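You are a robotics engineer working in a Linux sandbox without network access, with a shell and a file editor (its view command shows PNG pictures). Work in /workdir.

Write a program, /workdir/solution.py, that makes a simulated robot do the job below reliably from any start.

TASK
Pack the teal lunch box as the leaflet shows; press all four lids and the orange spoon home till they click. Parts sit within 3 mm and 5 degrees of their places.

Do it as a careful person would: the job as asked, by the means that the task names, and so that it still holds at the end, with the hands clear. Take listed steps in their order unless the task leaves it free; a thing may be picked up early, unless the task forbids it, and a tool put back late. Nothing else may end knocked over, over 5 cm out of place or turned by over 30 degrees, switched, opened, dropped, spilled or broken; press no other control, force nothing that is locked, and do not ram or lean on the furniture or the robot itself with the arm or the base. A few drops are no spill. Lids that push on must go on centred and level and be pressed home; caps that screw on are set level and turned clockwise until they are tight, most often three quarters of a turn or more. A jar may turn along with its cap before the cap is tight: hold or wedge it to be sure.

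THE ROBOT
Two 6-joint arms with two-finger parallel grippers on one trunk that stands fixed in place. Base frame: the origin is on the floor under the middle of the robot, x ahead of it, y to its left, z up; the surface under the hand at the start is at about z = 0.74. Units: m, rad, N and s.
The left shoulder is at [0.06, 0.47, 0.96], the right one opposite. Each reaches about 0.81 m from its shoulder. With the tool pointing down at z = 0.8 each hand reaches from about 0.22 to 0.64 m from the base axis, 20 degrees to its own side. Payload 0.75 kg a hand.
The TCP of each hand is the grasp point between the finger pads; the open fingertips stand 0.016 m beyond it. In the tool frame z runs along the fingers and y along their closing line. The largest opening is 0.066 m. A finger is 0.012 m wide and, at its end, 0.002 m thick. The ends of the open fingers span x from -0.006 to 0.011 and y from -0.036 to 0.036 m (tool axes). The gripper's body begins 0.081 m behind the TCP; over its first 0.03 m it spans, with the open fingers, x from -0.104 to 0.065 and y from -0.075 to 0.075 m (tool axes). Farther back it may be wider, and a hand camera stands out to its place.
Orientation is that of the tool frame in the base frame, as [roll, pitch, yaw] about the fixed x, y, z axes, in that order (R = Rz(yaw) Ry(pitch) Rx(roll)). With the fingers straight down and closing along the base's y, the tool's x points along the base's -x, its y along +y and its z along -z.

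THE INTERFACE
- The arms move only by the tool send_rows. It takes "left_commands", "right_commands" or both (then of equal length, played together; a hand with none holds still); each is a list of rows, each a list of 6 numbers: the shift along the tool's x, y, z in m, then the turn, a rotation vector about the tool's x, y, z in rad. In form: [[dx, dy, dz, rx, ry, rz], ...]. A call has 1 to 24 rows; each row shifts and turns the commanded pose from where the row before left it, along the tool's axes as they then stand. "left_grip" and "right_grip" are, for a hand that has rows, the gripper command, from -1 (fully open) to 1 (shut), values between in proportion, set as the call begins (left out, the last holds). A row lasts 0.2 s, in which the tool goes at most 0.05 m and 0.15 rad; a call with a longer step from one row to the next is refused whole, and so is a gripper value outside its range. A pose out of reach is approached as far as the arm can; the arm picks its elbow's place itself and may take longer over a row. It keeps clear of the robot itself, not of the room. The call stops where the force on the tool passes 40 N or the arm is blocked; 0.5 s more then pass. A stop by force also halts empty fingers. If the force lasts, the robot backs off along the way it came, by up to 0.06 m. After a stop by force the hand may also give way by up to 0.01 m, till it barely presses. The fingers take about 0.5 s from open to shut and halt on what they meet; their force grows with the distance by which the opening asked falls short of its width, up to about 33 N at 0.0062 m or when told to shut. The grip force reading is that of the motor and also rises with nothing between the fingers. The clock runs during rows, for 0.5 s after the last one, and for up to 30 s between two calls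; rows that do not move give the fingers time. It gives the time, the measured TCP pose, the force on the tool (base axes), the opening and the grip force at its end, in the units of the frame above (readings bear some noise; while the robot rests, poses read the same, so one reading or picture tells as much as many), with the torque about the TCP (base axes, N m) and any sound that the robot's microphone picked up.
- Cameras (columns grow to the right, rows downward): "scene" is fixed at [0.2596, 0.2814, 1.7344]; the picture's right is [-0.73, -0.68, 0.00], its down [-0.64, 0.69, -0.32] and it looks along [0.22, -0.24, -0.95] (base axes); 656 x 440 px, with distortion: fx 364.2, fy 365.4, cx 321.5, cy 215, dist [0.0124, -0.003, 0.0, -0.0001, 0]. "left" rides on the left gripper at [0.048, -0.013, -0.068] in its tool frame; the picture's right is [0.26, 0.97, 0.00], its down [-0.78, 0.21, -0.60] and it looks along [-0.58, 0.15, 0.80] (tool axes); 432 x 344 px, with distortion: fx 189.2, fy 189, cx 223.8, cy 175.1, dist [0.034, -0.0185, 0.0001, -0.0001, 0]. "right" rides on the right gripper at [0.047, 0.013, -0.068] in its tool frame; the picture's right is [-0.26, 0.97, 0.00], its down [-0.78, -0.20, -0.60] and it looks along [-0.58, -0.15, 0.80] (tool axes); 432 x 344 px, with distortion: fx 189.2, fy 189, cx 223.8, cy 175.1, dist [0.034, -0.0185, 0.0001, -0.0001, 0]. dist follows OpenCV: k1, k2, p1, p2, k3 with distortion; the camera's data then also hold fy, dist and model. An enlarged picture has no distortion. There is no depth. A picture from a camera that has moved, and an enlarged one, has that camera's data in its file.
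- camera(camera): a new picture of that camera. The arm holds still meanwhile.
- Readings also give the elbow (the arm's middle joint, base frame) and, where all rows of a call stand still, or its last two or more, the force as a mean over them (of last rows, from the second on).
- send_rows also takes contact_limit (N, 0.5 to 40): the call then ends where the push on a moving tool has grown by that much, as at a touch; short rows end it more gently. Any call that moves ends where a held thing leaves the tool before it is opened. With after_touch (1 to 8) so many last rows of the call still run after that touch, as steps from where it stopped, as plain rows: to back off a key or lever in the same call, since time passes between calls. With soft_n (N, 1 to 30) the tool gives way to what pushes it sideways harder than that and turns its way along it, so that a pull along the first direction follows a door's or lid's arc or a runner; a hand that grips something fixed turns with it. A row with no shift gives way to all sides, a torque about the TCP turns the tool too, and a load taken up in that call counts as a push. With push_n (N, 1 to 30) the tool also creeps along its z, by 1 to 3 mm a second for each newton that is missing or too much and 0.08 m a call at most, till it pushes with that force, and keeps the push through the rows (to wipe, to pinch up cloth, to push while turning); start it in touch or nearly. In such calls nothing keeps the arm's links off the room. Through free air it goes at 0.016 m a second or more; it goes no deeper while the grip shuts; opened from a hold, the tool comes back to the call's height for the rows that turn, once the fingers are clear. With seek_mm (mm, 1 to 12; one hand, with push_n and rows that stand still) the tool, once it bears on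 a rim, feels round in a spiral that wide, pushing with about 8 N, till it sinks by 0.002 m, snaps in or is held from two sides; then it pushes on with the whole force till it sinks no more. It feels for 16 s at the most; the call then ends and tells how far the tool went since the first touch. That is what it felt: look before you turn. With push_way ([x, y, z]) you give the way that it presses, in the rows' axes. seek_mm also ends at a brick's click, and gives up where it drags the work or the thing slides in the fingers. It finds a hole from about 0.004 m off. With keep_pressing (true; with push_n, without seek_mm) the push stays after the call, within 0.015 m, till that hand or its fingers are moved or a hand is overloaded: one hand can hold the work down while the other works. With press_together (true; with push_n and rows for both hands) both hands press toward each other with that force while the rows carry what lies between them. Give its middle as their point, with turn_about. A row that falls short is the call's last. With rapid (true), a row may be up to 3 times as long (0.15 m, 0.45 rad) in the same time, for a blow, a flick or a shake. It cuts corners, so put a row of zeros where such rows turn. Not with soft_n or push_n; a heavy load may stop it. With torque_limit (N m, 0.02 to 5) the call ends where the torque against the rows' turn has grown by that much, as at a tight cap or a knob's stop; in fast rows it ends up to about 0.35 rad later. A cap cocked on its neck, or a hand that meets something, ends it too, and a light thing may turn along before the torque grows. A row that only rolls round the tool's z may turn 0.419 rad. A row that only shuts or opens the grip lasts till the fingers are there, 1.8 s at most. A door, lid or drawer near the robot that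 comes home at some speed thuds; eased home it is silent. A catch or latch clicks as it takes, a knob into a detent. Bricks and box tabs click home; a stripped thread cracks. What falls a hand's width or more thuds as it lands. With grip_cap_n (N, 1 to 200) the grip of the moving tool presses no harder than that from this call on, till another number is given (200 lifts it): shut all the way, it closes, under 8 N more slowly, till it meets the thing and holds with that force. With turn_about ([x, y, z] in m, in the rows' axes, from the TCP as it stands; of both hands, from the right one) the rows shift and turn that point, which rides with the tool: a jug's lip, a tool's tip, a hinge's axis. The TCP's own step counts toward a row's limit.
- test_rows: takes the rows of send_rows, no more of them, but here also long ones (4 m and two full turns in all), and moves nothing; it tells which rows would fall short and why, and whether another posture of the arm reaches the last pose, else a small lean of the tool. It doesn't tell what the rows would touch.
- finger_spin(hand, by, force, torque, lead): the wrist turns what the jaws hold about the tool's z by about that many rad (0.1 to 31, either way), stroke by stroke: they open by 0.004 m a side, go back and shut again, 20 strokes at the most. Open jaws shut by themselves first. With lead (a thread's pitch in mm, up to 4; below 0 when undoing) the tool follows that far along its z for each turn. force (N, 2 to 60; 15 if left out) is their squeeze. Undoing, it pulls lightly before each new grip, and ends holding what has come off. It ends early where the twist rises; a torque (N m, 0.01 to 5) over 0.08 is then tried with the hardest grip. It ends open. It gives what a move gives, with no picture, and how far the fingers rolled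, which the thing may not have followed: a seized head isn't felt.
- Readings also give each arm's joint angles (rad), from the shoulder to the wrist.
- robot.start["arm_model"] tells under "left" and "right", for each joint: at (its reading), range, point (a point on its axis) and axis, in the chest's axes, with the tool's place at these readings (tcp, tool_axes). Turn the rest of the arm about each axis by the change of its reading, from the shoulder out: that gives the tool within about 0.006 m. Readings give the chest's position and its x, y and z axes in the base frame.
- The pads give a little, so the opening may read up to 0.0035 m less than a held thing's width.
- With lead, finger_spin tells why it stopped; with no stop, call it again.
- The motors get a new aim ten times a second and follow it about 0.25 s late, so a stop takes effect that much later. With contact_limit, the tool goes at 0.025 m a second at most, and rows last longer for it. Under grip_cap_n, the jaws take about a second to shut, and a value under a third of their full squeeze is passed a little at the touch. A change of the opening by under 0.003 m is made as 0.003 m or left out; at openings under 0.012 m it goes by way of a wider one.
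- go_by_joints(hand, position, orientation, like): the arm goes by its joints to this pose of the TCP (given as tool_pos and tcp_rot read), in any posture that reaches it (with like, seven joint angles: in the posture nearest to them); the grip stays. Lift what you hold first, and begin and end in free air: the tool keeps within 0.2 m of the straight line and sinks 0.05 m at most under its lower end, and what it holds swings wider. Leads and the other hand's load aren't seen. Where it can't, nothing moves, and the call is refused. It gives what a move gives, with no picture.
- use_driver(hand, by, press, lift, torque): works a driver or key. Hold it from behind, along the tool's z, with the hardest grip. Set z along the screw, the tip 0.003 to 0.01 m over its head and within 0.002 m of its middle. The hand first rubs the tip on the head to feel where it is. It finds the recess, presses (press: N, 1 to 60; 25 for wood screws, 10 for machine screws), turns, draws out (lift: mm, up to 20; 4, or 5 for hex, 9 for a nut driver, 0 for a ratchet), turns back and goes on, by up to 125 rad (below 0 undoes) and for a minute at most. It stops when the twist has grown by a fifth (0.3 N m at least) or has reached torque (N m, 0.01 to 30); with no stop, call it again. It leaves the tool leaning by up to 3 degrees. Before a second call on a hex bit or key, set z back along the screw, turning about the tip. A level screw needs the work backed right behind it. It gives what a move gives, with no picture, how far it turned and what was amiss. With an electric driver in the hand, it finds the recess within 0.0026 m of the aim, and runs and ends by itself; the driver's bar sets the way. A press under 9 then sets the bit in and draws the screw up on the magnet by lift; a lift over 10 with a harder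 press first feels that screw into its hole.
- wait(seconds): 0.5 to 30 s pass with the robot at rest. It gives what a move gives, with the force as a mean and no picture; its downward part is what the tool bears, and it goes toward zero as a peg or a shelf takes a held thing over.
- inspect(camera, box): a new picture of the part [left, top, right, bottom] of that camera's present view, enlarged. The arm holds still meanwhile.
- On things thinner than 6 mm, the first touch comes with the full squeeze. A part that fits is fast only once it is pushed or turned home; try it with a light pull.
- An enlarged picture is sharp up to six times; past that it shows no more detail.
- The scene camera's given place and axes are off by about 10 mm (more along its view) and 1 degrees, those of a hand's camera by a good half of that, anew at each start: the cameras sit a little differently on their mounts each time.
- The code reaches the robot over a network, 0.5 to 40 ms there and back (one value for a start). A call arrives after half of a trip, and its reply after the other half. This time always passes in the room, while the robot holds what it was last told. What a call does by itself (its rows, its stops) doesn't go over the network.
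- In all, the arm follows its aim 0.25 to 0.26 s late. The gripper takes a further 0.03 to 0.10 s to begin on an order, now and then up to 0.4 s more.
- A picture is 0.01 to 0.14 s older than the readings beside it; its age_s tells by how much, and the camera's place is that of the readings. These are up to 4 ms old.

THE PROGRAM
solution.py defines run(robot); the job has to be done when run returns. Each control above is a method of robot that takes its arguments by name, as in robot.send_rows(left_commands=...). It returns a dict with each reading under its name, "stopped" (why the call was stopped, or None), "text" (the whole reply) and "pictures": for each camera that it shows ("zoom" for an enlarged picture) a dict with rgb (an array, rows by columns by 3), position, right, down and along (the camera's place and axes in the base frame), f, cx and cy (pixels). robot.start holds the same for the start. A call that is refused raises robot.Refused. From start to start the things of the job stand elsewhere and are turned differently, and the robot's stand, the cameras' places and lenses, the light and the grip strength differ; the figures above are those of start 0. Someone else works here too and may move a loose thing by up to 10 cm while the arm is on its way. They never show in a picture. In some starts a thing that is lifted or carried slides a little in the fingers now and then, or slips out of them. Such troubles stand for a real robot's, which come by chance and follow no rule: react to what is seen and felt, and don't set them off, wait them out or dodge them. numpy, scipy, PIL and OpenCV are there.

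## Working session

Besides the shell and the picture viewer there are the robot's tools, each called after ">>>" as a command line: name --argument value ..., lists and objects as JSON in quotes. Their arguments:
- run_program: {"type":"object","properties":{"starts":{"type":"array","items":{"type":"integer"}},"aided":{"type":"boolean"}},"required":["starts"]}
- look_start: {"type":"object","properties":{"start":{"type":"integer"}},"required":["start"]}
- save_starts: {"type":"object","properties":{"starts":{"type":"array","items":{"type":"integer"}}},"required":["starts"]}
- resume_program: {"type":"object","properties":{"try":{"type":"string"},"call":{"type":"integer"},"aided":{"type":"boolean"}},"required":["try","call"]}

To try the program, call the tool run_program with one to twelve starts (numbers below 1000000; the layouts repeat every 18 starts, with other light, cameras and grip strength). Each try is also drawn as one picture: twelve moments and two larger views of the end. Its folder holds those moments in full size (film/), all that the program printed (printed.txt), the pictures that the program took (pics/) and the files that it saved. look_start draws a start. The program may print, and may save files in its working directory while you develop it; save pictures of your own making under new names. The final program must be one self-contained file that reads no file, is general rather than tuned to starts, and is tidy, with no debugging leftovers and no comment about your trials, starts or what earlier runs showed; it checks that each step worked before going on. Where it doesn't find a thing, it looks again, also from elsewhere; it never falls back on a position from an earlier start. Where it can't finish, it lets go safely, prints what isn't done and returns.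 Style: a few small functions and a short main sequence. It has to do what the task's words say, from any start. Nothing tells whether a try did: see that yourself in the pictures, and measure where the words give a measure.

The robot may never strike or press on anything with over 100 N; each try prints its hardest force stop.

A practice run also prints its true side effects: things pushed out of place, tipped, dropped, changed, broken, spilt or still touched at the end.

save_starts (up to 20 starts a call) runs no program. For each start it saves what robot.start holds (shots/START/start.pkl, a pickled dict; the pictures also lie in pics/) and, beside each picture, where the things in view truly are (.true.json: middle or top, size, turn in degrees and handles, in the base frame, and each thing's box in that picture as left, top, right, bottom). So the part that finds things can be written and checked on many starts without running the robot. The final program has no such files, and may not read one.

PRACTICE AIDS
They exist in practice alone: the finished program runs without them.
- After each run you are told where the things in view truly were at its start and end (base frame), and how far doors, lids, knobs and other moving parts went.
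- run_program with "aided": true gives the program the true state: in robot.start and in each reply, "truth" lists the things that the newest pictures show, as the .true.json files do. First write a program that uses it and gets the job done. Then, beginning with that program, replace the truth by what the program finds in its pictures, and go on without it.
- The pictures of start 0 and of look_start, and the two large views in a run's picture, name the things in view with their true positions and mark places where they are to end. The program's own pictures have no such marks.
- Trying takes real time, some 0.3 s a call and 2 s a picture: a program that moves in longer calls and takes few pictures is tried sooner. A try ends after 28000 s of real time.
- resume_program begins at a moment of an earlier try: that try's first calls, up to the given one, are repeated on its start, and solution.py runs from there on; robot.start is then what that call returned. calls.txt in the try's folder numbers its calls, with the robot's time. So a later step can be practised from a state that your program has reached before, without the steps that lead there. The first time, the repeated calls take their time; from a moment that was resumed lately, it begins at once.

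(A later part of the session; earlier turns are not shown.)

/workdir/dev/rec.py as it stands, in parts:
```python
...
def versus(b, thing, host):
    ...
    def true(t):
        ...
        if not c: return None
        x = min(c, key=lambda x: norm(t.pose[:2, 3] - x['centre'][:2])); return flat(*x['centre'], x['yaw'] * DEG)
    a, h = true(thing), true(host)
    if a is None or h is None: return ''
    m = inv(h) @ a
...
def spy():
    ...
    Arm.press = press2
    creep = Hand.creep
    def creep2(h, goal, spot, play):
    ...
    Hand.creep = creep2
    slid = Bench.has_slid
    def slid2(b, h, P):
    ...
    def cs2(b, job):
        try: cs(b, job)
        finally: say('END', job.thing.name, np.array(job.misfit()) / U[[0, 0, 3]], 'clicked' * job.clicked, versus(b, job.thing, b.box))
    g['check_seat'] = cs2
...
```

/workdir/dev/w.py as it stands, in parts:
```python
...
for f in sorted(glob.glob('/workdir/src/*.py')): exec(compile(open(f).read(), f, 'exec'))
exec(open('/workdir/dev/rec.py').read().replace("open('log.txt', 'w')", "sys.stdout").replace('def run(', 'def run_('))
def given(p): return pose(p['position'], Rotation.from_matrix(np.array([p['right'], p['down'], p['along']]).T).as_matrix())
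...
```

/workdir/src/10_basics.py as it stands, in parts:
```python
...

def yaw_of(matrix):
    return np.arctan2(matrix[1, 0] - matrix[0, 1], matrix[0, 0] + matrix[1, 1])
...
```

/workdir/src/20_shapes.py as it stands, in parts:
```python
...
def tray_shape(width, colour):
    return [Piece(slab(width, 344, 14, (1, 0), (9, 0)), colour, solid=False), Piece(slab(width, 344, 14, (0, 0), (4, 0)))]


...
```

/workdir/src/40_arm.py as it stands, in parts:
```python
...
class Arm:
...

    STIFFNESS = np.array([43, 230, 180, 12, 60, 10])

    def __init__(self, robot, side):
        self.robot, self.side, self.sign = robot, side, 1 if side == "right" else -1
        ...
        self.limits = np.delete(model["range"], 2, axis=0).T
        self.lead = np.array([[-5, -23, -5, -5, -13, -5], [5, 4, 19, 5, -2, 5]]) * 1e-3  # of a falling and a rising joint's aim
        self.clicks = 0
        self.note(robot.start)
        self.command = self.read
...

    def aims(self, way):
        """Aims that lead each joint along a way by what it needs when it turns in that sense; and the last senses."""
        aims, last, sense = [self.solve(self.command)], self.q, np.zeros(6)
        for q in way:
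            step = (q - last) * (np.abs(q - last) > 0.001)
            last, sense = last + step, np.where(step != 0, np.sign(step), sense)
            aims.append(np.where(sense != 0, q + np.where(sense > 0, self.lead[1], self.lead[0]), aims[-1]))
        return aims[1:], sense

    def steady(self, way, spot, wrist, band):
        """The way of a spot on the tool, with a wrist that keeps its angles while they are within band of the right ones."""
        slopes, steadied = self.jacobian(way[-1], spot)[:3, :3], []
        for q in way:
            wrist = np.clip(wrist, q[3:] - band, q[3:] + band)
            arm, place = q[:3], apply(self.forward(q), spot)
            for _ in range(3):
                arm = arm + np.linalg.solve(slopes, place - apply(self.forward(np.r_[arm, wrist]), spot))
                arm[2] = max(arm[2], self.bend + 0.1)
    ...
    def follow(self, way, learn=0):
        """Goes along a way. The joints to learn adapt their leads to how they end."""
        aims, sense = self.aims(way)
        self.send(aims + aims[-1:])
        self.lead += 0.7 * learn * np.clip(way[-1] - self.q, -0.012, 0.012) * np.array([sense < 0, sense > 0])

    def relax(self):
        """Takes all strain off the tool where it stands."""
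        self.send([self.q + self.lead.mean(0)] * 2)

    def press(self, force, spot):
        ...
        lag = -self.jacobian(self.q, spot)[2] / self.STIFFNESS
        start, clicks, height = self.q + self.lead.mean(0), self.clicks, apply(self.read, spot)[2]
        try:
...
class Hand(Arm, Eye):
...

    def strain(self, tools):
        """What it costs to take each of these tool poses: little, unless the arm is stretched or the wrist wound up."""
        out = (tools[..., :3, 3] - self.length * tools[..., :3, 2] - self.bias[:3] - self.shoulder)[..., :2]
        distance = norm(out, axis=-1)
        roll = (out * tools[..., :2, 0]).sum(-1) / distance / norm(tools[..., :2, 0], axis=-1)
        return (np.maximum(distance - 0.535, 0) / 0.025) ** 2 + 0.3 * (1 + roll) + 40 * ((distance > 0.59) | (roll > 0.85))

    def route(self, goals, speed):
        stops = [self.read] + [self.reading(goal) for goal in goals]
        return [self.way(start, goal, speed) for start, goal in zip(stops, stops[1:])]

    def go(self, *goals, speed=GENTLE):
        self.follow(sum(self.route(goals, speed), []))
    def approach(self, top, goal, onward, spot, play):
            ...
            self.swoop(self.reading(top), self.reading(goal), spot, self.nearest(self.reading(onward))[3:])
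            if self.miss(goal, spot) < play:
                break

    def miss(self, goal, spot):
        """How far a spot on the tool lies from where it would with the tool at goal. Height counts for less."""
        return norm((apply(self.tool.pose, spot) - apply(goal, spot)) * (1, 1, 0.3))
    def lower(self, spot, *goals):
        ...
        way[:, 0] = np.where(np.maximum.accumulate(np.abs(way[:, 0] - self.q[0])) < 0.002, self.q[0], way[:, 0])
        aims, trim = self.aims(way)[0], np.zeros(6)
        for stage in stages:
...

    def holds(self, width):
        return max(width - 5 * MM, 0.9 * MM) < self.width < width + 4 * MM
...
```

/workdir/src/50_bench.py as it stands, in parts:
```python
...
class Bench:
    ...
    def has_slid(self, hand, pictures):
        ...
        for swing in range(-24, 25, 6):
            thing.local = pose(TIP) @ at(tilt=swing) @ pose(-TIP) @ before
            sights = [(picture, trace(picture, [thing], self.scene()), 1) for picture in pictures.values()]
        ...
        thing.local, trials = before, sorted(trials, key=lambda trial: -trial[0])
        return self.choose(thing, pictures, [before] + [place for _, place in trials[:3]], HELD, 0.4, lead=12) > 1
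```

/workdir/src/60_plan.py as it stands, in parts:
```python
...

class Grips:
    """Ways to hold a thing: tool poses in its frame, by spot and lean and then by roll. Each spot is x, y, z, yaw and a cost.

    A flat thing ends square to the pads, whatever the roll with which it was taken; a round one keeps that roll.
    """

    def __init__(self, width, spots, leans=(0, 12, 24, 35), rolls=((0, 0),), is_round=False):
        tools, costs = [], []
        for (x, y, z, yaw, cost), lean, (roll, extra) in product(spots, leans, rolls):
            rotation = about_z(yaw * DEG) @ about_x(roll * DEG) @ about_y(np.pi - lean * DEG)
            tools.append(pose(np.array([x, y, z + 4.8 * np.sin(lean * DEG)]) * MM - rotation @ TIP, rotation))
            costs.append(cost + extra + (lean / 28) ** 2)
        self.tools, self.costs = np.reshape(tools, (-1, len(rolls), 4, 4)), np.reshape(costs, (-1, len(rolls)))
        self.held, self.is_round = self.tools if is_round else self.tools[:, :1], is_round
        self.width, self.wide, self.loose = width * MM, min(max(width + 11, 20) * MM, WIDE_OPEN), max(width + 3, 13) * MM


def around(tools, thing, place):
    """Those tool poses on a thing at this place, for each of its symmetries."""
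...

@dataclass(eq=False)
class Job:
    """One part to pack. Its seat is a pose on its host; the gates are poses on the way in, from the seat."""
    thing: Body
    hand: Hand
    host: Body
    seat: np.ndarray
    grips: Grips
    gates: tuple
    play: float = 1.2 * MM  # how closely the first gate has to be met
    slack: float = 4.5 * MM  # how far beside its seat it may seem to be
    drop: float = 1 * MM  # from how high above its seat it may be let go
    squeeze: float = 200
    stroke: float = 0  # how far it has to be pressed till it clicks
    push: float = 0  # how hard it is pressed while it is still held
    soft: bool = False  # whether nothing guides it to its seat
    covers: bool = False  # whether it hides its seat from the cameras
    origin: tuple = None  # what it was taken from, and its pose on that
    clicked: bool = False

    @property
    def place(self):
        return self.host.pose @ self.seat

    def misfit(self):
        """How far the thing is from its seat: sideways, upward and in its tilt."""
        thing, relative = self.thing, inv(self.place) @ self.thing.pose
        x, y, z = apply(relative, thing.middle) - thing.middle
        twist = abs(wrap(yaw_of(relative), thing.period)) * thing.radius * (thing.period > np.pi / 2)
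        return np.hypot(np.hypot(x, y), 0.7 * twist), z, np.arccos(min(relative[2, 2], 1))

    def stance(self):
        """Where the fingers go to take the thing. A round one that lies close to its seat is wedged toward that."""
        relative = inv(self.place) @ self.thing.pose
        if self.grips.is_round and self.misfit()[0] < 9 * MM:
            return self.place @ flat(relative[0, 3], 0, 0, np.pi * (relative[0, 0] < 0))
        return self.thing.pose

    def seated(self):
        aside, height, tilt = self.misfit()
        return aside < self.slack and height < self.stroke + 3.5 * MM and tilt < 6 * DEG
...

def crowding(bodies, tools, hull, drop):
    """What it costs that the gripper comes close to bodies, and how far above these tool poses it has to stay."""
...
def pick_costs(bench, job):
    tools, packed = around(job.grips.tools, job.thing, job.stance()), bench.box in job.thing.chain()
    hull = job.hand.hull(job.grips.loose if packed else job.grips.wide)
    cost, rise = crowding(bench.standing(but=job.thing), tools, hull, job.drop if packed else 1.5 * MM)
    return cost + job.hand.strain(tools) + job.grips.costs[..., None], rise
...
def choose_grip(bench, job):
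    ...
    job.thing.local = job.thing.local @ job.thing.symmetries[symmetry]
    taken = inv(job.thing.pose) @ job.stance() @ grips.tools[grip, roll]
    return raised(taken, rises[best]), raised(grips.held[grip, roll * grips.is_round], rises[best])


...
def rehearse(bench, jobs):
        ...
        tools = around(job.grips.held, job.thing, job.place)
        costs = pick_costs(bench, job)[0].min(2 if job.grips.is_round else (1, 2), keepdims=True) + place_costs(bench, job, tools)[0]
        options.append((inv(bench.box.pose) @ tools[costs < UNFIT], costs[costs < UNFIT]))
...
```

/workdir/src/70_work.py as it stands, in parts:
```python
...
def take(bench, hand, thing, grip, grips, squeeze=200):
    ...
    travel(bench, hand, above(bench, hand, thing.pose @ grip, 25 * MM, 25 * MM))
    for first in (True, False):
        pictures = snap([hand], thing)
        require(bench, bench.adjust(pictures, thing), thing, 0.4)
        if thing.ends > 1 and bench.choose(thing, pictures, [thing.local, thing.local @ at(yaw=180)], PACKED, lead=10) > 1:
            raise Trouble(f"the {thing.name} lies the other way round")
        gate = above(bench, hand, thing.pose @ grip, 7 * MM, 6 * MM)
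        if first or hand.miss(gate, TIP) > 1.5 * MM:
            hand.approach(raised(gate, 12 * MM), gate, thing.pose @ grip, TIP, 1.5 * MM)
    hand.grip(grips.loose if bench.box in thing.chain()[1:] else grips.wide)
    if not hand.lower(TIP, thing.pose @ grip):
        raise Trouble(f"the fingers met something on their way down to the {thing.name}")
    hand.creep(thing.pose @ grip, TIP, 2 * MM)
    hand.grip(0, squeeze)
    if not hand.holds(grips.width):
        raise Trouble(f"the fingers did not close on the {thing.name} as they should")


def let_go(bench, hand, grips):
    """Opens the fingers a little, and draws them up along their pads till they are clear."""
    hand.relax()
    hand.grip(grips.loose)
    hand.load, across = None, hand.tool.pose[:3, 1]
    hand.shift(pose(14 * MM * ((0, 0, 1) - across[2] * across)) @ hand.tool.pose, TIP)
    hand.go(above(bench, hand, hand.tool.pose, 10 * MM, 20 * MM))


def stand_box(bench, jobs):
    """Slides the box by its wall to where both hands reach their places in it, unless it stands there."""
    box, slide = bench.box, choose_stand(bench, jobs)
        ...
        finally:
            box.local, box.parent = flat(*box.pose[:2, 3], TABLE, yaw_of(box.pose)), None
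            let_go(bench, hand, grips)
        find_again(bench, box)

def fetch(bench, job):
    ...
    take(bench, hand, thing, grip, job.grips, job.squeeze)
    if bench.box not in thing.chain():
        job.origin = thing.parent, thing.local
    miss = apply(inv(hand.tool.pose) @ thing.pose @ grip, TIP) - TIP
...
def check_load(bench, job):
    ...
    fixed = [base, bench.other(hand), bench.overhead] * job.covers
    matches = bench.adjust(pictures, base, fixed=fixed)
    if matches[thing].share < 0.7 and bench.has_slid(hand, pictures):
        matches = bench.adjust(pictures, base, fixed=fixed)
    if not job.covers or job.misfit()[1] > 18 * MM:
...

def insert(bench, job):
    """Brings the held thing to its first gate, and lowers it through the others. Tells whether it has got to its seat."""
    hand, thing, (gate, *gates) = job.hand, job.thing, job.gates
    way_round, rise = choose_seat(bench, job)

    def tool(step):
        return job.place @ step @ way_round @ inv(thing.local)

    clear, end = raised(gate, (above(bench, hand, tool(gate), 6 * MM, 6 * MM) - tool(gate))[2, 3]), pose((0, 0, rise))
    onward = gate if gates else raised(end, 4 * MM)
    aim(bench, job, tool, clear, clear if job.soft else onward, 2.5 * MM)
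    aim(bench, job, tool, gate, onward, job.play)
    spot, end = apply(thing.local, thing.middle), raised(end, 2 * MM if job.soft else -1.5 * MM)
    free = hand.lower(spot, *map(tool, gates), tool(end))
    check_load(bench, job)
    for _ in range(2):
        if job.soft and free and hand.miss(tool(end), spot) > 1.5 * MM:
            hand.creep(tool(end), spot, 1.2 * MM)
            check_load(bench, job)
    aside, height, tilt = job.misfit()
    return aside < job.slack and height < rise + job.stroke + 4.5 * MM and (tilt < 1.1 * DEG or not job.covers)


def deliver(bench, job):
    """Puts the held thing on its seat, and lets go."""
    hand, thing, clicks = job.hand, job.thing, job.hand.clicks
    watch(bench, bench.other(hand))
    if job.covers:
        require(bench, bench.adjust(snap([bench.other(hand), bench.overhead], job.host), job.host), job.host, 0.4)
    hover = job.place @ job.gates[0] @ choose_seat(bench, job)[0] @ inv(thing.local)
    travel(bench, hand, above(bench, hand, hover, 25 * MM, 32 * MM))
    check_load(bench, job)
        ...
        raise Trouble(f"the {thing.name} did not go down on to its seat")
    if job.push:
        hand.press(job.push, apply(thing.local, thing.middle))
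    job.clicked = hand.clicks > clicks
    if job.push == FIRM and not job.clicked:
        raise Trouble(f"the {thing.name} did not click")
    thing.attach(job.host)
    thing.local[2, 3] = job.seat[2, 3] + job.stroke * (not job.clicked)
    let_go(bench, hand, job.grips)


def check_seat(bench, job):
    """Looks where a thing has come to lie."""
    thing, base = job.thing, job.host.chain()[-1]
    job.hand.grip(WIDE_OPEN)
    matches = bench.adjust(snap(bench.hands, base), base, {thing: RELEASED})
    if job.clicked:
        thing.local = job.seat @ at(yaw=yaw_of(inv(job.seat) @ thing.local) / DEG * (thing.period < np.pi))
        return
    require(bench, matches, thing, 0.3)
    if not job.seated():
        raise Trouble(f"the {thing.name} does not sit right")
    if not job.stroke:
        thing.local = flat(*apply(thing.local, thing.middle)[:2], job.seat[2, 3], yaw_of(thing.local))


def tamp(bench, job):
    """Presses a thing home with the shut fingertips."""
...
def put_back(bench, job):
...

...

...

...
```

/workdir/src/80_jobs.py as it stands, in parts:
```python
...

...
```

```bash
cd /workdir; cp -r src src_019; ./p <<'EOF'
from ed import *
edit('src/20_shapes.py', '''    return [Piece(slab(width, 344, 14, (1, 0), (9, 0)), colour, solid=False), Piece(slab(width, 344, 14, (0, 0), (4, 0)))]
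''', '''    rims = [block((side * width / 2, side * (width / 2 - 6)), (-168, 168), (0, 11)) for side in (1, -1)]
    rims += [block((4 - width / 2, width / 2 - 4), (side * 172, side * 166), (0, 11)) for side in (1, -1)]
    return [Piece(slab(width, 344, 14, (1, 0), (9, 0)), colour, solid=False), Piece(slab(width, 344, 14, (0, 0), (4, 0))), *map(Space, rims)]
''')
A='src/40_arm.py'
edit(A, '''    STIFFNESS = np.array([43, 230, 180, 12, 60, 10])
''', '''    STIFFNESS = np.array([43, 230, 180, 12, 60, 10])
    LEAD = np.array([[-5, -23, -7, -8, -12, -5], [5, 6, 15, 5, -2, 7]]) * 1e-3  # of a falling and a rising joint's aim
''', '''        self.lead = np.array([[-5, -23, -5, -5, -13, -5], [5, 4, 19, 5, -2, 5]]) * 1e-3  # of a falling and a rising joint's aim
        self.clicks = 0
''', '''        self.lead, self.clicks = self.LEAD, 0
''')
swap(A, '    def aims(self, way):', '    def steady(', '''    def aims(self, way):
        """For each step of a way, aims that lead the joints by what they need to turn in that sense; and the last senses.

        Where the shoulder or the elbow turns back in a slow move, its friction is first taken up gently.
        """
        steps, aim, last, sense = [], self.solve(self.command), self.q, np.zeros(6)
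        for q in way:
            step = (q - last) * (np.abs(q - last) > 0.001)
            sense = np.where(step != 0, np.sign(step), sense)
            lead = np.where(sense > 0, self.lead[1], self.lead[0])
            slack = np.where(sense != 0, last + lead - aim, 0)
            gently = np.abs(slack[1:3]).max() > 0.014 and np.abs(step[:3]).max() < 0.025
            steps.append([aim + share * slack for share in (0.4, 0.75, 1) if gently] + [np.where(sense != 0, q + lead, aim)])
            aim, last = steps[-1][-1], last + step
        return steps, sense

''')
edit(A, '''        aims, sense = self.aims(way)
        self.send(aims + aims[-1:])
        self.lead += 0.7 * learn * np.clip(way[-1] - self.q, -0.012, 0.012) * np.array([sense < 0, sense > 0])
''', '''        steps, sense = self.aims(way)
        self.send(sum(steps, []) + steps[-1][-1:])
        change = 0.7 * learn * np.clip(way[-1] - self.q, -0.012, 0.012) * np.array([sense < 0, sense > 0])
        self.lead = np.clip(self.lead + change, self.LEAD - 0.018, self.LEAD + 0.018)
''', '''        self.send([self.q + self.lead.mean(0)] * 2)
''', '''        self.send(np.linspace(self.solve(self.command), self.q + self.LEAD.mean(0), 4)[1:])
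''', '''self.q + self.lead.mean(0), self.clicks, apply''', '''self.q + self.LEAD.mean(0), self.clicks, apply''')
swap(A, '    def strain(self, tools):', '    def route(', '''    def strain(self, tools):
        """What it costs to take each of these tool poses: little, unless the arm is stretched or the wrist straight or wound up."""
        to_wrist = tools[..., :3, 3] - self.length * tools[..., :3, 2] - self.bias[:3] - self.shoulder
        distance, span = norm(to_wrist[..., :2], axis=-1), norm(to_wrist, axis=-1)
        roll, lean = ((to_wrist[..., :2] * tools[..., :2, axis]).sum(-1) / distance for axis in (0, 2))
        roll /= norm(tools[..., :2, 0], axis=-1)
        fore = np.arccos(np.minimum((self.fore ** 2 + span ** 2 - self.upper ** 2) / (2 * self.fore * span), 1))
        bend = np.arctan2(-lean, -tools[..., 2, 2]) + np.pi - np.arctan2(distance, to_wrist[..., 2]) - fore
        return ((np.maximum(distance - 0.535, 0) / 0.025) ** 2 + (np.maximum(0.5 - bend, 0) / 0.1) ** 2 + 0.3 * (1 + roll)
                + 40 * ((distance > 0.59) | (roll > 0.85) | (bend < 0.2)))

''')
edit(A, '''            if self.miss(goal, spot) < play:
                break
''', '''            if self.miss(goal, spot) < play:
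                break
        if self.miss(goal, spot) > 7 * MM:
            raise BadHold(f"the {self.side} hand does not get to where it should")
''')
swap(A, '        aims, trim = self.aims(way)[0]', '    def holds(', '''        steps, slopes, trim = self.aims(way)[0], self.jacobian(way[-1], spot)[:3, :3], np.zeros(3)
        for stage in stages:
            self.send([aim + np.r_[np.linalg.solve(slopes, trim), 0, 0, 0] for _ in stage for aim in steps.pop(0)])
            miss = apply(self.forward(stage[-1]), spot) - apply(self.read, spot)
            if miss[2] < -5 * MM:
                return False
            trim = np.clip(trim + 0.6 * miss, -3 * MM, 3 * MM)
        return True

    def wriggle(self, spot, goal, sway):
        """Takes a spot on the tool a short way down, while the arm's turn and the wrist's bend sway it to and fro."""
        way = self.steady(np.linspace(self.q, self.nearest(self.reading(goal)), 21)[1:], spot, self.q[3:], np.inf)
        swing = np.linalg.solve(self.jacobian(self.q, spot)[:2, [0, 4]], sway[:2])
        way[:, [0, 4]] += np.outer(np.sin(np.arange(1, 21) * np.pi / 4), swing)
        self.follow(way)

    def shift(self, goal, spot):
        """Takes a spot on the tool a short way, with a still wrist."""
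        self.follow(self.steady(self.route([goal], SLOW)[0], spot, self.q[3:], np.inf))

''')
edit('src/50_bench.py', 'HELD, 0.4, lead=12) > 1', 'HELD, 0.4, lead=22) > 1')
P='src/60_plan.py'
swap(P, 'class Grips:', 'def around(', '''class Grips:
    """Ways to hold a thing: tool poses in its frame, by spot and lean and then by roll. Each spot is x, y, z, yaw and a cost.

    A thing ends square to the pads, whatever the roll with which it was taken.
    """

    def __init__(self, width, spots, leans=(0, -10, 12, 24, 35), rolls=((0, 0),)):
        tools, costs = [], []
        for (x, y, z, yaw, cost), lean, (roll, extra) in product(spots, leans, rolls):
            rotation = about_z(yaw * DEG) @ about_x(roll * DEG) @ about_y(np.pi - lean * DEG)
            tools.append(pose(np.array([x, y, z + 4.8 * np.sin(abs(lean) * DEG)]) * MM - rotation @ TIP, rotation))
            costs.append(cost + extra + (lean / 28) ** 2 + 0.5 * (lean < 0))
        self.tools, self.costs = np.reshape(tools, (-1, len(rolls), 4, 4)), np.reshape(costs, (-1, len(rolls)))
        self.held = self.tools[:, :1]
        self.width, self.wide, self.loose = width * MM, min(max(width + 11, 20) * MM, WIDE_OPEN), max(width + 3, 13) * MM


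''')
swap(P, '@dataclass(eq=False)', 'def crowding(', '''@dataclass(eq=False)
class Job:
    """One part to pack. Its seat is a pose on its host; the gates are poses on the way in, from the seat."""
    thing: Body
    hand: Hand
    host: Body
    seat: np.ndarray
    grips: Grips
    gates: tuple
    play: float = 1.2 * MM  # how closely the first gate has to be met
    slack: float = 4.5 * MM  # how far beside its seat it may seem to be
    drop: float = 1 * MM  # from how high above its seat it may be let go
    cant: float = 0  # how far it is rolled when it is let go, so that the fingers clear a wall; it then rights itself
    sway: float = 0  # how far it is swayed on its way to the last gate but one, to find its slots
    squeeze: float = 200
    stroke: float = 0  # how far it has to be pressed till it clicks
    push: float = 0  # how hard it is pressed while it is still held
    soft: bool = False  # whether nothing guides it to its seat
    covers: bool = False  # whether it hides its seat from the cameras
    origin: tuple = None  # what it was taken from, and its pose on that
    done: bool = False

    @property
    def place(self):
        """Where the thing is to be let go or, once it has been, to lie."""
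        roll = self.cant * (self.thing.parent is not self.host)
        return self.host.pose @ self.seat @ pose((0, -roll * self.thing.middle[2], 0)) @ about(self.thing.middle, about_x(roll))

    def misfit(self):
        """How far the thing is from its place: sideways, upward and in its tilt."""
        thing, relative = self.thing, inv(self.place) @ self.thing.pose
        x, y, z = (self.host.pose[:3, :3].T @ self.place[:3, :3]) @ (apply(relative, thing.middle) - thing.middle)
        twist = abs(wrap(yaw_of(relative), thing.period)) * thing.radius * (thing.period > np.pi / 2)
        return np.hypot(np.hypot(x, y), 0.5 * twist), z, np.arccos(min(relative[2, 2], 1))

    def seated(self):
        aside, height, tilt = self.misfit()
        return aside < self.slack and height < self.stroke + 3.5 * MM and tilt < 6 * DEG


''')
edit(P, 'job.thing, job.stance()), bench.box', 'job.thing, job.thing.pose), bench.box', 'job.drop if packed else 1.5 * MM)', 'job.drop if packed and not job.soft else 1.5 * MM)',
'''    taken = inv(job.thing.pose) @ job.stance() @ grips.tools[grip, roll]
    return raised(taken, rises[best]), raised(grips.held[grip, roll * grips.is_round], rises[best])
''', '''    return raised(grips.tools[grip, roll], rises[best]), raised(grips.held[grip, 0], rises[best])
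''', '.min(2 if job.grips.is_round else (1, 2), keepdims=True)', '.min((1, 2), keepdims=True)')
edit('src/10_basics.py', 'def yaw_of(', '''def about(point, rotation):
    return pose(point - rotation @ point, rotation)


def yaw_of(''')
edit('src/50_bench.py', 'pose(TIP) @ at(tilt=swing) @ pose(-TIP) @ before', 'about(TIP, about_y(swing * DEG)) @ before')
J='src/80_jobs.py'
edit(J, '''    def divider(name, shape, seat, spots, gates, **symmetry):
        grips = Grips(3, along(30, *spots), (0, 12, 24, 35, 43), rolls)
        return Job(bench.add(name, shape, **symmetry), right, box, seat, grips, gates, play=0.7 * MM, drop=15 * MM)
''', '''    def divider(name, shape, seat, spots, gates, sway=0, **symmetry):
        grips = Grips(3, along(30, *spots), (0, 12, 24, 35, 43), rolls)
        return Job(bench.add(name, shape, **symmetry), right, box, seat, grips, gates, play=0.8 * MM, drop=15 * MM, sway=sway)
''', '''(at(-2.5, 0, 62, tilt=2.5), at(-2.5, 0, 54, tilt=2.5), at(1.5, 0, 54, tilt=2.5), at(1.5, 0, 45, tilt=2), at(z=36)), ends=2)]''',
'''(at(-2.2, 0, 61, tilt=2), at(-1.8, 0, 56, tilt=2), at(1.2, 0, 49, tilt=2), at(0.8, 0, 39, tilt=2), at(z=29)), 2.2 * MM, ends=2)]''',
'(at(z=11),), play=0.8 * MM, stroke=4', '(at(z=24),), play=0.8 * MM, stroke=4',
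'''    roll = Grips(36, [(x, 0, 17, 0, abs(x) / 3) for x in (0, -12, 12)], rolls=[(a, abs(a) / 30) for a in range(-28, 29, 4)], is_round=True)
''', '''    roll = Grips(36, [(x, 0, 19, 0, abs(x) / 3) for x in (0, -12, 12)])
''', '''drop=14 * MM, squeeze=6, soft=True) for y in (-54.3, -10.8)]''', '''drop=16 * MM, cant=cant * DEG, squeeze=5, soft=True)
             for y, cant in ((-54.3, -13), (-10.8, 8))]''', 'drop=10 * MM, squeeze=6', 'drop=10 * MM, squeeze=5')
edit('src/90_main.py', 'not job.done()]', 'not job.done]')
W='src/70_work.py'
swap(W, '    for first in (True, False):', 'def stand_box(', '''    for first in (True, False):
        pictures = snap([hand], thing)
        require(bench, bench.adjust(pictures, thing), thing, 0.4)
        if thing.ends > 1 and bench.choose(thing, pictures, [thing.local, thing.local @ at(yaw=180)], PACKED, lead=10) > 1:
            raise Trouble(f"the {thing.name} lies the other way round")
        gate = above(bench, hand, raised(thing.pose @ grip, 10 * MM), 7 * MM, 6 * MM)
        if first or hand.miss(gate, TIP) > 2 * MM:
            hand.approach(raised(gate, 12 * MM), gate, thing.pose @ grip, TIP, 2 * MM)
    hand.grip(grips.loose if bench.box in thing.chain()[1:] else grips.wide)
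    if not hand.lower(TIP, thing.pose @ grip) or hand.miss(thing.pose @ grip, TIP) > 4 * MM:
        raise Trouble(f"the fingers did not get down to the {thing.name}")
    hand.grip(0, squeeze)
    if not hand.holds(grips.width):
        raise Trouble(f"the fingers did not close on the {thing.name} as they should")


def let_go(bench, hand, grips):
    """Opens the fingers a little, and draws them up along their pads till they are clear."""
    held = hand.width
    for more in (4 * MM, 7 * MM):
        if hand.width < held + 2.5 * MM:
            hand.grip(max(grips.loose, held + more))
    hand.load, across = None, hand.tool.pose[:3, 1]
    hand.shift(pose(14 * MM * ((0, 0, 1) - across[2] * across)) @ hand.tool.pose, TIP)
    hand.go(above(bench, hand, hand.tool.pose, 10 * MM, 20 * MM))


''')
edit(W, '''TABLE, yaw_of(box.pose)), None
''', '''TABLE, yaw_of(box.pose)), None
            hand.relax()
''', '''    if bench.box not in thing.chain():
        job.origin''', '''    job.done = False
    if bench.box not in thing.chain():
        job.origin''', '''        matches = bench.adjust(pictures, base, fixed=fixed)
    if not job.covers or''', '''        bench.adjust(pictures, base, fixed=fixed)
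        raise Trouble(f"the {thing.name} has slid in the fingers")
    if not job.covers or''')
swap(W, 'def insert(', 'def deliver(', '''def insert(bench, job):
    """Brings the held thing to its first gate, and lowers it through the others. Tells whether it has got to its seat."""
    hand, thing, (way_round, rise) = job.hand, job.thing, choose_seat(bench, job)
    far_end = at(yaw=180 * (job.sway > 0 and job.place[:3, 0] @ (job.place[:3, 3] - hand.shoulder) < 0))
    gate, *gates = [far_end @ step @ far_end for step in job.gates]  # the far end first, so that no joint has to turn back

    def tool(step):
        return job.place @ step @ way_round @ inv(thing.local)

    def upright(height):
        return inv(job.place) @ raised(job.place, height)

    clear = upright((above(bench, hand, tool(gate), 6 * MM, 6 * MM) - tool(gate))[2, 3]) @ gate
    gate, end = upright(gate[2, 3]) if job.cant else gate, upright(rise + (1.5 if job.soft else -1.5) * MM)
    onward = gates[1] if gates else raised(end, 4 * MM)
    aim(bench, job, tool, clear, clear if job.soft else onward, 2.5 * MM)
    for _ in range(3 if job.soft else 1):
        aim(bench, job, tool, gate, onward, job.play)
        spot, way = apply(thing.local, thing.middle), [tool(step) for step in gates + [end]]
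        if job.sway:
            hand.lower(spot, *way[:-3])
            hand.wriggle(spot, way[-3], job.sway * job.place[:3, 1])
        free = hand.lower(spot, *way[-2 * (job.sway > 0):])
        check_load(bench, job)
        aside, height, tilt = job.misfit()
        if aside < 1.4 * MM or not free:
            break
    return aside < job.slack and height < rise + job.stroke + 4.5 * MM and (tilt < 1.1 * DEG or not job.covers)


''')
swap(W, '    if job.push:\n', 'def tamp(', '''    if job.push:
        hand.press(job.push, apply(thing.local, thing.middle))
    elif not job.soft:
        hand.relax()
    job.done = job.stroke > 0 and hand.clicks > clicks
    if job.push == FIRM and not job.done:
        raise Trouble(f"the {thing.name} did not click")
    thing.attach(job.host)
    x, y, _ = apply(thing.local, thing.middle) + (0, job.cant * thing.middle[2], 0)
    thing.local = flat(x, y, job.seat[2, 3] + job.stroke * (not job.done), yaw_of(thing.local))
    let_go(bench, hand, job.grips)


def check_seat(bench, job):
    """Looks where a thing has come to lie."""
    thing, base = job.thing, job.host.chain()[-1]
    job.hand.grip(WIDE_OPEN)
    matches = bench.adjust(snap(bench.hands, base), base, {thing: RELEASED})
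    if job.done:
        thing.local = job.seat @ at(yaw=yaw_of(inv(job.seat) @ thing.local) / DEG * (thing.period < np.pi))
        return
    require(bench, matches, thing, 0.3)
    if not job.seated():
        raise Trouble(f"the {thing.name} does not sit right")
    if not job.stroke:
        thing.local, job.done = flat(*apply(thing.local, thing.middle)[:2], job.seat[2, 3], yaw_of(thing.local)), True


''')
edit(W, '''    job.clicked = hand.clicks > clicks
    hand.go(''', '''    job.done = hand.clicks > clicks
    hand.go(''', 'stroke=0, push=0, covers=False))', 'cant=0, sway=0, stroke=0, push=0, covers=False))',
'''    if hand.load:
        hand.go(above(bench, hand, raised(hand.tool.pose, 10 * MM), 6 * MM, 10 * MM))
''', '''    if hand.load:
        tilt = min(job.misfit()[2], 8 * DEG) * (job.sway > 0)  # what is wedged askew comes free when its low end is raised
        level = raised(about(thing.pose[:3, 3], job.place[:3, :3] @ thing.pose[:3, :3].T if tilt else np.eye(3)), tilt * thing.radius)
        hand.go(level @ hand.tool.pose, speed=SLOW)
        hand.go(above(bench, hand, raised(hand.tool.pose, 10 * MM), 6 * MM, 10 * MM))
''')
swap(W, 'def pack(', 'def review(', '''def attempt(bench, job, rest, anew):
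    """Tries once to get a part on to its seat. If it is still held, it is first set down and taken anew on demand."""
    if job.hand.load and anew:
        put_back(bench, job)
    if not job.hand.load:
        stand_box(bench, [job] + rest)
        fetch(bench, job)
    deliver(bench, job)
    check_seat(bench, job)
    for _ in range(2):
        if not job.done:
            tamp(bench, job)
            check_seat(bench, job)


def pack(bench, job, rest):
    """Gets one part on to its seat, in as many attempts as it takes. The rest are the jobs still to come."""
    anew = False
    for number in range(1, 11):
        try:
            attempt(bench, job, rest, anew)
        except Trouble as trouble:
            print(f"{job.thing.name}: {trouble}")
            anew = isinstance(trouble, BadHold) or number % 4 == 0
            recover(bench, job)
        if job.done or job.soft and job.thing.parent is job.host and job.misfit()[0] < 8 * MM:
            return
    raise Trouble(f"the {job.thing.name} could not be packed")


''')
edit(W, '''            pack(bench, job, rest)''', '''            print(f"The {job.thing.name} lies a little beside its place.")''')
R='dev/rec.py'
swap(R, '    creep = Hand.creep', '    slid = Bench', '''    wr = Hand.wriggle
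    def wr2(h, spot, goal, sway):
        wr(h, spot, goal, sway); say('  wriggle', offset(goal @ pose(spot), h.tool.pose @ pose(spot)) / U)
    Hand.wriggle = wr2
''')
edit(R, "'clicked' * job.clicked", "'done' * job.done", "foo" if 0 else "        x = min(c, key=lambda x: norm(t.pose[:2, 3] - x['centre'][:2]))", "        x = min(c, key=lambda x: norm(t.pose[:2, 3] - SHIFT[0] - x['centre'][:2]))",
 "    a, h = true(thing), true(host)\n", "    SHIFT = [np.zeros(2)]; h = true(host)\n    if h is None: return ''\n    SHIFT[0] = host.pose[:2, 3] - h[:2, 3]; a = true(thing)\n")
EOF
cat dev/e13.py; python3 dev/t6.py 4 14 7
```

```text
SUBSETS = {15: (13, 14), 2: (13, 14), 10: (13, 14), 12: (13, 14), 3: (0, 1, 2, 11, 12), 7: (0, 1, 2, 9, 10, 11, 12), 5: (0, 1, 9, 10), 4: (0, 1, 2, 11, 12)}
def main(R):
    start = int(os.getcwd().split('start')[-1])
    b = Bench(R); jobs = list_jobs(b); R.limit = 520 if start in SUBSETS else 1500
    survey(b, jobs)
    jobs = [jobs[k] for k in SUBSETS.get(start, range(15))]
    if jobs[0].thing.name != 'long divider': stand_box(b, jobs)
        R.tag = job.thing.name
        pack(b, job, jobs[k + 1:])
    for h in b.hands: watch(b, h)
4: | BOX [357. 124.] -94 | lond l24 d535 | BOX [381. 132.] -76 | shod l43 ^4 d573 | shod l43 ^4 d546 | greg l24 d406 | yelq l12 d521 | foib l0 d423 | foib l0 ^10 d402 | blui l0 ^3 d472 | man l0 ^8 d523 | BOX [357. 124.] -94 | lunb l24 r5 d574 | oras l35 d532
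14: | BOX [378.  21.] -172 | lond l24 d535 | shod l24 d543 | shod l24 d509 | greg l24 d543 | yelq l12 d530 | foib l12 d554 | foib l0 ^10 d542 | blui l0 ^3 d515 | man l0 ^8 d492 | lunb l12 d559 | oras l35 d557
7: | BOX [398.  25.] 7 | lond l24 d547 | shod l12 d551 | shod l24 d547 | greg l12 d456 | yelq l12 d524 | foib l0 d537 | foib l24 ^12 d544 | blui l12 ^6 d563 | man l24 ^12 d552 | lunb l24 d547 | oras l12 d535
```

```bash
cd /workdir; wc -l src/*.py; cat src/10_basics.py src/20_shapes.py
```

```text
  123 src/10_basics.py
  186 src/20_shapes.py
  279 src/30_vision.py
  351 src/40_arm.py
  180 src/50_bench.py
  158 src/60_plan.py
  348 src/70_work.py
   68 src/80_jobs.py
   35 src/90_main.py
 1728 total
"""Packs the teal lunch box as its leaflet shows.

The hand cameras fit the outlines of known shapes to their pictures. This keeps one map of all things and tells where
each hand truly is in it. One hand fetches a part and puts it in while the other one watches.
"""
from collections import namedtuple
from dataclasses import astuple, dataclass, replace
from itertools import combinations, product, takewhile

import cv2
import numpy as np
from scipy.spatial import ConvexHull
from scipy.spatial.transform import Rotation

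MM = 0.001
DEG = np.pi / 180
TABLE = 0.74
inv = np.linalg.inv
norm = np.linalg.norm


class Trouble(Exception):
    """A step did not work."""


class BadHold(Trouble):
    """A thing has to be set down and taken anew."""


# ---------------------------------------------------------------- poses

def turn(vector):
    return cv2.Rodrigues(np.array(vector, float))[0]


def about_x(angle):
    return turn((angle, 0, 0))


def about_y(angle):
    return turn((0, angle, 0))


def about_z(angle):
    return turn((0, 0, angle))


def pose(position=(0, 0, 0), rotation=np.eye(3)):
    matrix = np.eye(4)
    matrix[:3, :3], matrix[:3, 3] = rotation, position
    return matrix


def flat(x, y, z, yaw=0.0):
    return pose((x, y, z), about_z(yaw))


def raised(matrix, height):
    return pose((0, 0, height)) @ matrix


def at(x=0, y=0, z=0, yaw=0, tilt=0):
    """A pose given in mm and degrees."""
    return pose(np.array([x, y, z]) * MM, about_z(yaw * DEG) @ about_y(tilt * DEG))


def about(point, rotation):
    return pose(point - rotation @ point, rotation)


def yaw_of(matrix):
    return np.arctan2(matrix[1, 0] - matrix[0, 1], matrix[0, 0] + matrix[1, 1])


def wrap(angle, period=2 * np.pi):
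    return (angle + period / 2) % period - period / 2


def apply(matrix, points):
    return np.asarray(points) @ matrix[:3, :3].T + matrix[:3, 3]


def apply_each(matrices, points):
    return points @ matrices[..., :3, :3].swapaxes(-1, -2) + matrices[..., None, :3, 3]


def offset(a, b):
    """Shift and turn, in the outer axes, that lead from pose a to pose b."""
    return np.concatenate([b[:3, 3] - a[:3, 3], Rotation.from_matrix(b[:3, :3] @ a[:3, :3].T).as_rotvec()])


def moved(a, step):
    return pose(a[:3, 3] + step[:3], turn(step[3:]) @ a[:3, :3])


def spread(*values):
    """Three lengths in mm and three angles in degrees, in m and rad."""
    return np.array(values, float) * np.repeat([MM, DEG], 3)


def grid(reaches, steps):
    """Points about the origin, so far along each axis and so far apart."""
    axes = [np.arange(-(reach // step), reach // step + 1) * step for reach, step in np.broadcast(reaches, steps)]
    return np.stack(np.meshgrid(*axes), -1).reshape(-1, len(axes))


class Frame:
    """A pose, in the room or in a parent frame."""

    found = True

    def __init__(self, local, parent=None):
        self.local, self.parent = local, parent

    @property
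    def pose(self):
        return self.local if self.parent is None else self.parent.pose @ self.local

    def chain(self):
        return [self] + (self.parent.chain() if self.parent else [])

    def attach(self, parent):
        self.local, self.parent = (inv(parent.pose) @ self.pose if parent else self.pose), parent


# ---------------------------------------------------------------- shapes, in mm from the middle of a thing's foot

class Piece:
    """A convex solid. If it has a colour, its outline is looked for, from the height floor up.

    Within its halo, the edges of other things can't be told from its own.
    """

    def __init__(self, points, colour=None, solid=True, floor=-np.inf, halo=0):
        self.points, self.colour, self.floor, self.halo = np.vstack(points) * MM, colour, floor * MM, halo * MM
        self.middle = (self.points.min(0) + self.points.max(0)) / 2
        self.radius = norm(self.points - self.middle, axis=1).max()
        self.planes = np.unique(ConvexHull(self.points).equations.round(7), axis=0) if solid else None

    def edges(self, spacing):
        """Points along the solid's edges, and across its faces."""
        pairs = {tuple(sorted(pair)) for face in ConvexHull(self.points).simplices for pair in combinations(face, 2)}
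        return np.vstack([np.linspace(a, b, int(norm(b - a) / spacing) + 2) for a, b in self.points[list(pairs)]])

    def cut(self, depths):
        """Its part in front of a plane, given how far its points lie before that."""
        front, back = depths > 0, depths <= 0
        share = (depths[front, None] / (depths[front, None] - depths[back]))[..., None]
        crossings = self.points[front, None] * (1 - share) + self.points[back] * share
        return np.vstack([self.points[front], crossings.reshape(-1, 3)])

    def corners(self, pixels):
        return cv2.convexHull(pixels.astype(np.float32), returnPoints=False)[:, 0]

    def hides(self, eye, points, foreign):
        rays = points - eye
        hidden = norm(np.cross(rays, self.middle - eye), axis=1) < (self.radius + self.halo) * norm(rays, axis=1)
        normals = self.planes[:, :3]
        slope = rays[hidden] @ normals.T + 1e-12
        crossing = -(normals @ eye + self.planes[:, 3] + 0.3 * MM - self.halo * foreign[hidden, None]) / slope
        hidden[hidden] = np.where(slope < 0, crossing, 0).max(1) < np.where(slope > 0, crossing, 1).min(1).clip(max=1)
        return hidden


class Line(Piece):
    """A closed edge, with its colour on the left as seen from above."""

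    def __init__(self, points, colour):
        super().__init__(points, colour, solid=False)

    def cut(self, depths):
        ahead, deeper = np.roll(self.points, -1, 0), np.roll(depths, -1)
        crossings = self.points + (ahead - self.points) * (depths / (depths - deeper + 1e-12))[:, None]
        return np.stack([self.points, crossings], 1)[np.c_[depths > 0, depths * deeper < 0]]

    def corners(self, pixels):
        return np.arange(len(pixels))[::-1]


class Space(Piece):
    """Room to be kept out of, which hides nothing."""

    def hides(self, eye, points, foreign):
        return np.zeros(len(points), bool)


class Body(Frame):
    """A thing. It looks the same after a turn by period degrees; if ends is 2, only details tell one end from the other."""

    def __init__(self, name, pieces, period=360, ends=1):
        super().__init__(np.eye(4))
        self.name, self.pieces, self.period, self.ends, self.found = name, pieces, period * DEG, ends, False
        self.symmetries = np.array([at(yaw=yaw) for yaw in range(0, 360, period)])
        self.points = np.vstack([piece.points for piece in pieces])
        self.radius = norm(self.points[:, :2], axis=1).max()
        self.middle = np.array([0, 0, self.points[:, 2].max() / 2])


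def circle(radius, z, x=0, y=0):
    angles = np.arange(48) * np.pi / 24
    return np.c_[x + radius * np.cos(angles), y + radius * np.sin(angles), np.full(48, z)]


def rounded(length, width, radius, z):
    angles = (np.arange(4)[:, None] + np.linspace(0, 1, 4)).ravel() * np.pi / 2
    centres = np.repeat([(1, 1), (-1, 1), (-1, -1), (1, -1)], 4, axis=0) * (length / 2 - radius, width / 2 - radius)
    return np.c_[centres + radius * np.c_[np.cos(angles), np.sin(angles)], np.full(16, z)]


def slab(length, width, radius, *levels):
    """A rounded block; each level is a height and how far the sides stand in there."""
    return [rounded(length - 2 * inset, width - 2 * inset, max(radius - inset, 0.1), z) for z, inset in levels]


def lathe(*levels):
    return [circle(radius, z) for z, radius in levels]


def block(xs, ys, zs):
    return list(product(xs, ys, zs))


def box_shape():
    pieces = [Piece(slab(228, 158, 5.6, (1, 0), (57.8, 0.2)), "teal", solid=False, floor=15),
              Line(rounded(227.6, 157.6, 5.4, 57.8), "bright"), Line(rounded(222.4, 152.4, 2.8, 57.8)[::-1], "bright"),
              Line(rounded(222.4, 152.4, 2.8, 57.8)[::-1], "lit"), Line(rounded(227.6, 157.6, 5.4, 0.5), "any"), Piece(block((-111, 111), (-76, 76), (0, 4)))]
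    for side in (1, -1):
        pieces += [Piece(block([111 * side], (-77, 77), (0, 57.8)) + block([113.8 * side], (-74, 74), (0, 57.8))),
                   Piece(block((-112, 112), [76 * side], (0, 57.8)) + block((-109, 109), [78.8 * side], (0, 57.8))),
                   Piece(block((107 * side, 111 * side), (8, 17), (4, 50))),
                   Piece(block((17.5 + 16 * side, 26.5 + 16 * side), (-76, -72), (4, 50)))]
    return pieces + [Line(circle(r, z, x, 45), "any") for x in (-70, 0, 70) for r, z in ((23.25, 4.3), (25.06, 8.1))]


def divider_shape(length, ribs=()):
    half = length / 2
    top = [(-half, -1.5, 46), (half, -1.5, 46), (half, 1.5, 46), (-half, 1.5, 46)]
    return ([Piece(block((-half, half), (-1.5, 1.5), (0, 46)), "cream"), Line(top, "bright")]
            + [Piece(block((x - 1, x + 1), (-5.5, -1), (0, 39)), "any") for x in ribs])


def box_lid_shape():
    clips = [block((30 * end, 38 * end), (-50 + 6.3 * side, -50 + 9.3 * side), (9, 17.6)) for end in (1, -1) for side in (1, -1)]
    return [Piece(slab(232, 162, 7.7, (6, 0.5), (6.5, 0), (8.5, 0), (9, 0.5)), "teal", halo=2.5),
            Line(rounded(231.4, 161.4, 7.4, 8.7), "bright"), Line(rounded(231.6, 161.6, 7.5, 6.2), "bright"),
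            Piece(slab(222, 152, 4, (0, 2), (2, 0), (6, 0))), Line(rounded(220, 150, 4, 1), "any"),
            Piece(slab(89.7, 16.1, 2.5, (9, 0), (25, 0), (26.4, 0.6), (27, 2)), "cream"),
            Piece(block((-50.4, -47), (-59, -41), (9, 16.3)), "cream")] + [Piece(clip, "cream") for clip in clips]


def spoon_shape():
    bowl = np.vstack(lathe((0, 4), (1.5, 8.2), (4, 11.7), (7.5, 14.9), (9.3, 16))) * (1.36, 1, 1) + (45.3, 0, 0)
    return [Piece(block((-66.6, 25), (-5.9, 5.9), (0.2, 9.8)), "orange"), Piece(bowl, "orange")]


def pot_shape(colour):
    return [Piece(lathe((0, 21.2), (1.2, 22.4), (39.3, 25), (40, 24.4)), colour)]


def pot_lid_shape(colour):
    return [Piece(lathe((0, 28.5), (10, 28.5), (11, 27.5)), colour)]


def burrito_shape():
    """Only the upper part of the foil looks silver; the rest mirrors what is around it."""
    def roll(height, *levels):
        half = np.vstack(lathe(*levels))[:, [2, 0, 1]] + (0, 0, height)
        return [half, half * (-1, 1, 1)]
    return [Space(roll(18, (39.5, 18.6), (49.7, 15.1), (53.3, 4)), "any"), Piece(roll(21, (43, 15), (48, 13), (50, 9)), "foil")]


def ice_shape():
    return [Piece(slab(72, 20, 3, (0, 3), (0.9, 0.9), (3, 0), (42, 0), (44.1, 0.9), (45, 3)), "blue")]


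def mandarin_shape():
    return [Piece(lathe(*zip((0, 2, 6, 12, 18, 25, 31, 35, 37), (12, 18, 22.6, 24.85, 25, 24.2, 21.5, 16, 10))), "orange")]


def tray_shape(width, colour):
    rims = [block((side * width / 2, side * (width / 2 - 6)), (-168, 168), (0, 11)) for side in (1, -1)]
    rims += [block((4 - width / 2, width / 2 - 4), (side * 172, side * 166), (0, 11)) for side in (1, -1)]
    return [Piece(slab(width, 344, 14, (1, 0), (9, 0)), colour, solid=False), Piece(slab(width, 344, 14, (0, 0), (4, 0))), *map(Space, rims)]


def surroundings_shape(width, inward):
    """Around a tray whose y leads away from the robot: the table's edge, the leaflet behind it, and others' things beside it."""
    along = (-inward * (width / 2 + 200), inward * (width / 2 + 300))
    blocks = [block(along, (-400, -182), (0, 3)), block((along[0], -inward * (width / 2 + 40)), (-172, 210), (0, 60))]
    return [Space(corners) for corners in blocks + [block(along, (207 + 20 * k, 400), (0, 60 + 60 * k)) for k in range(4)]]


def finger_section(side, behind):
    """The corners of a finger so far behind its tip, in the tool's axes and with the fingers shut."""
    return block((-1.04 - 0.34 * behind, 8.6 + 0.206 * behind),
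                 (side * (0.1 + 0.088 * behind), side * (1.6 + 0.43 * behind)), [16 - behind])


def finger_shape(side):
    return [Piece(finger_section(side, 0) + finger_section(side, 34), "dark"),
            Piece(block((-15, 18), (side * 1, side * 19), [-16]) + block((-33, 30), (side * 2, side * 28), (-34, -66)))]


def forearm_shape():
    return [Piece(block((-45, 45), (-45, 45), (-40, 340)))]


def palm_shape():
    return [Piece(block((-104, 65), (-75, 75), (-130, -81))), Piece(block((-45, 45), (-45, 45), (-260, -130)))]
```

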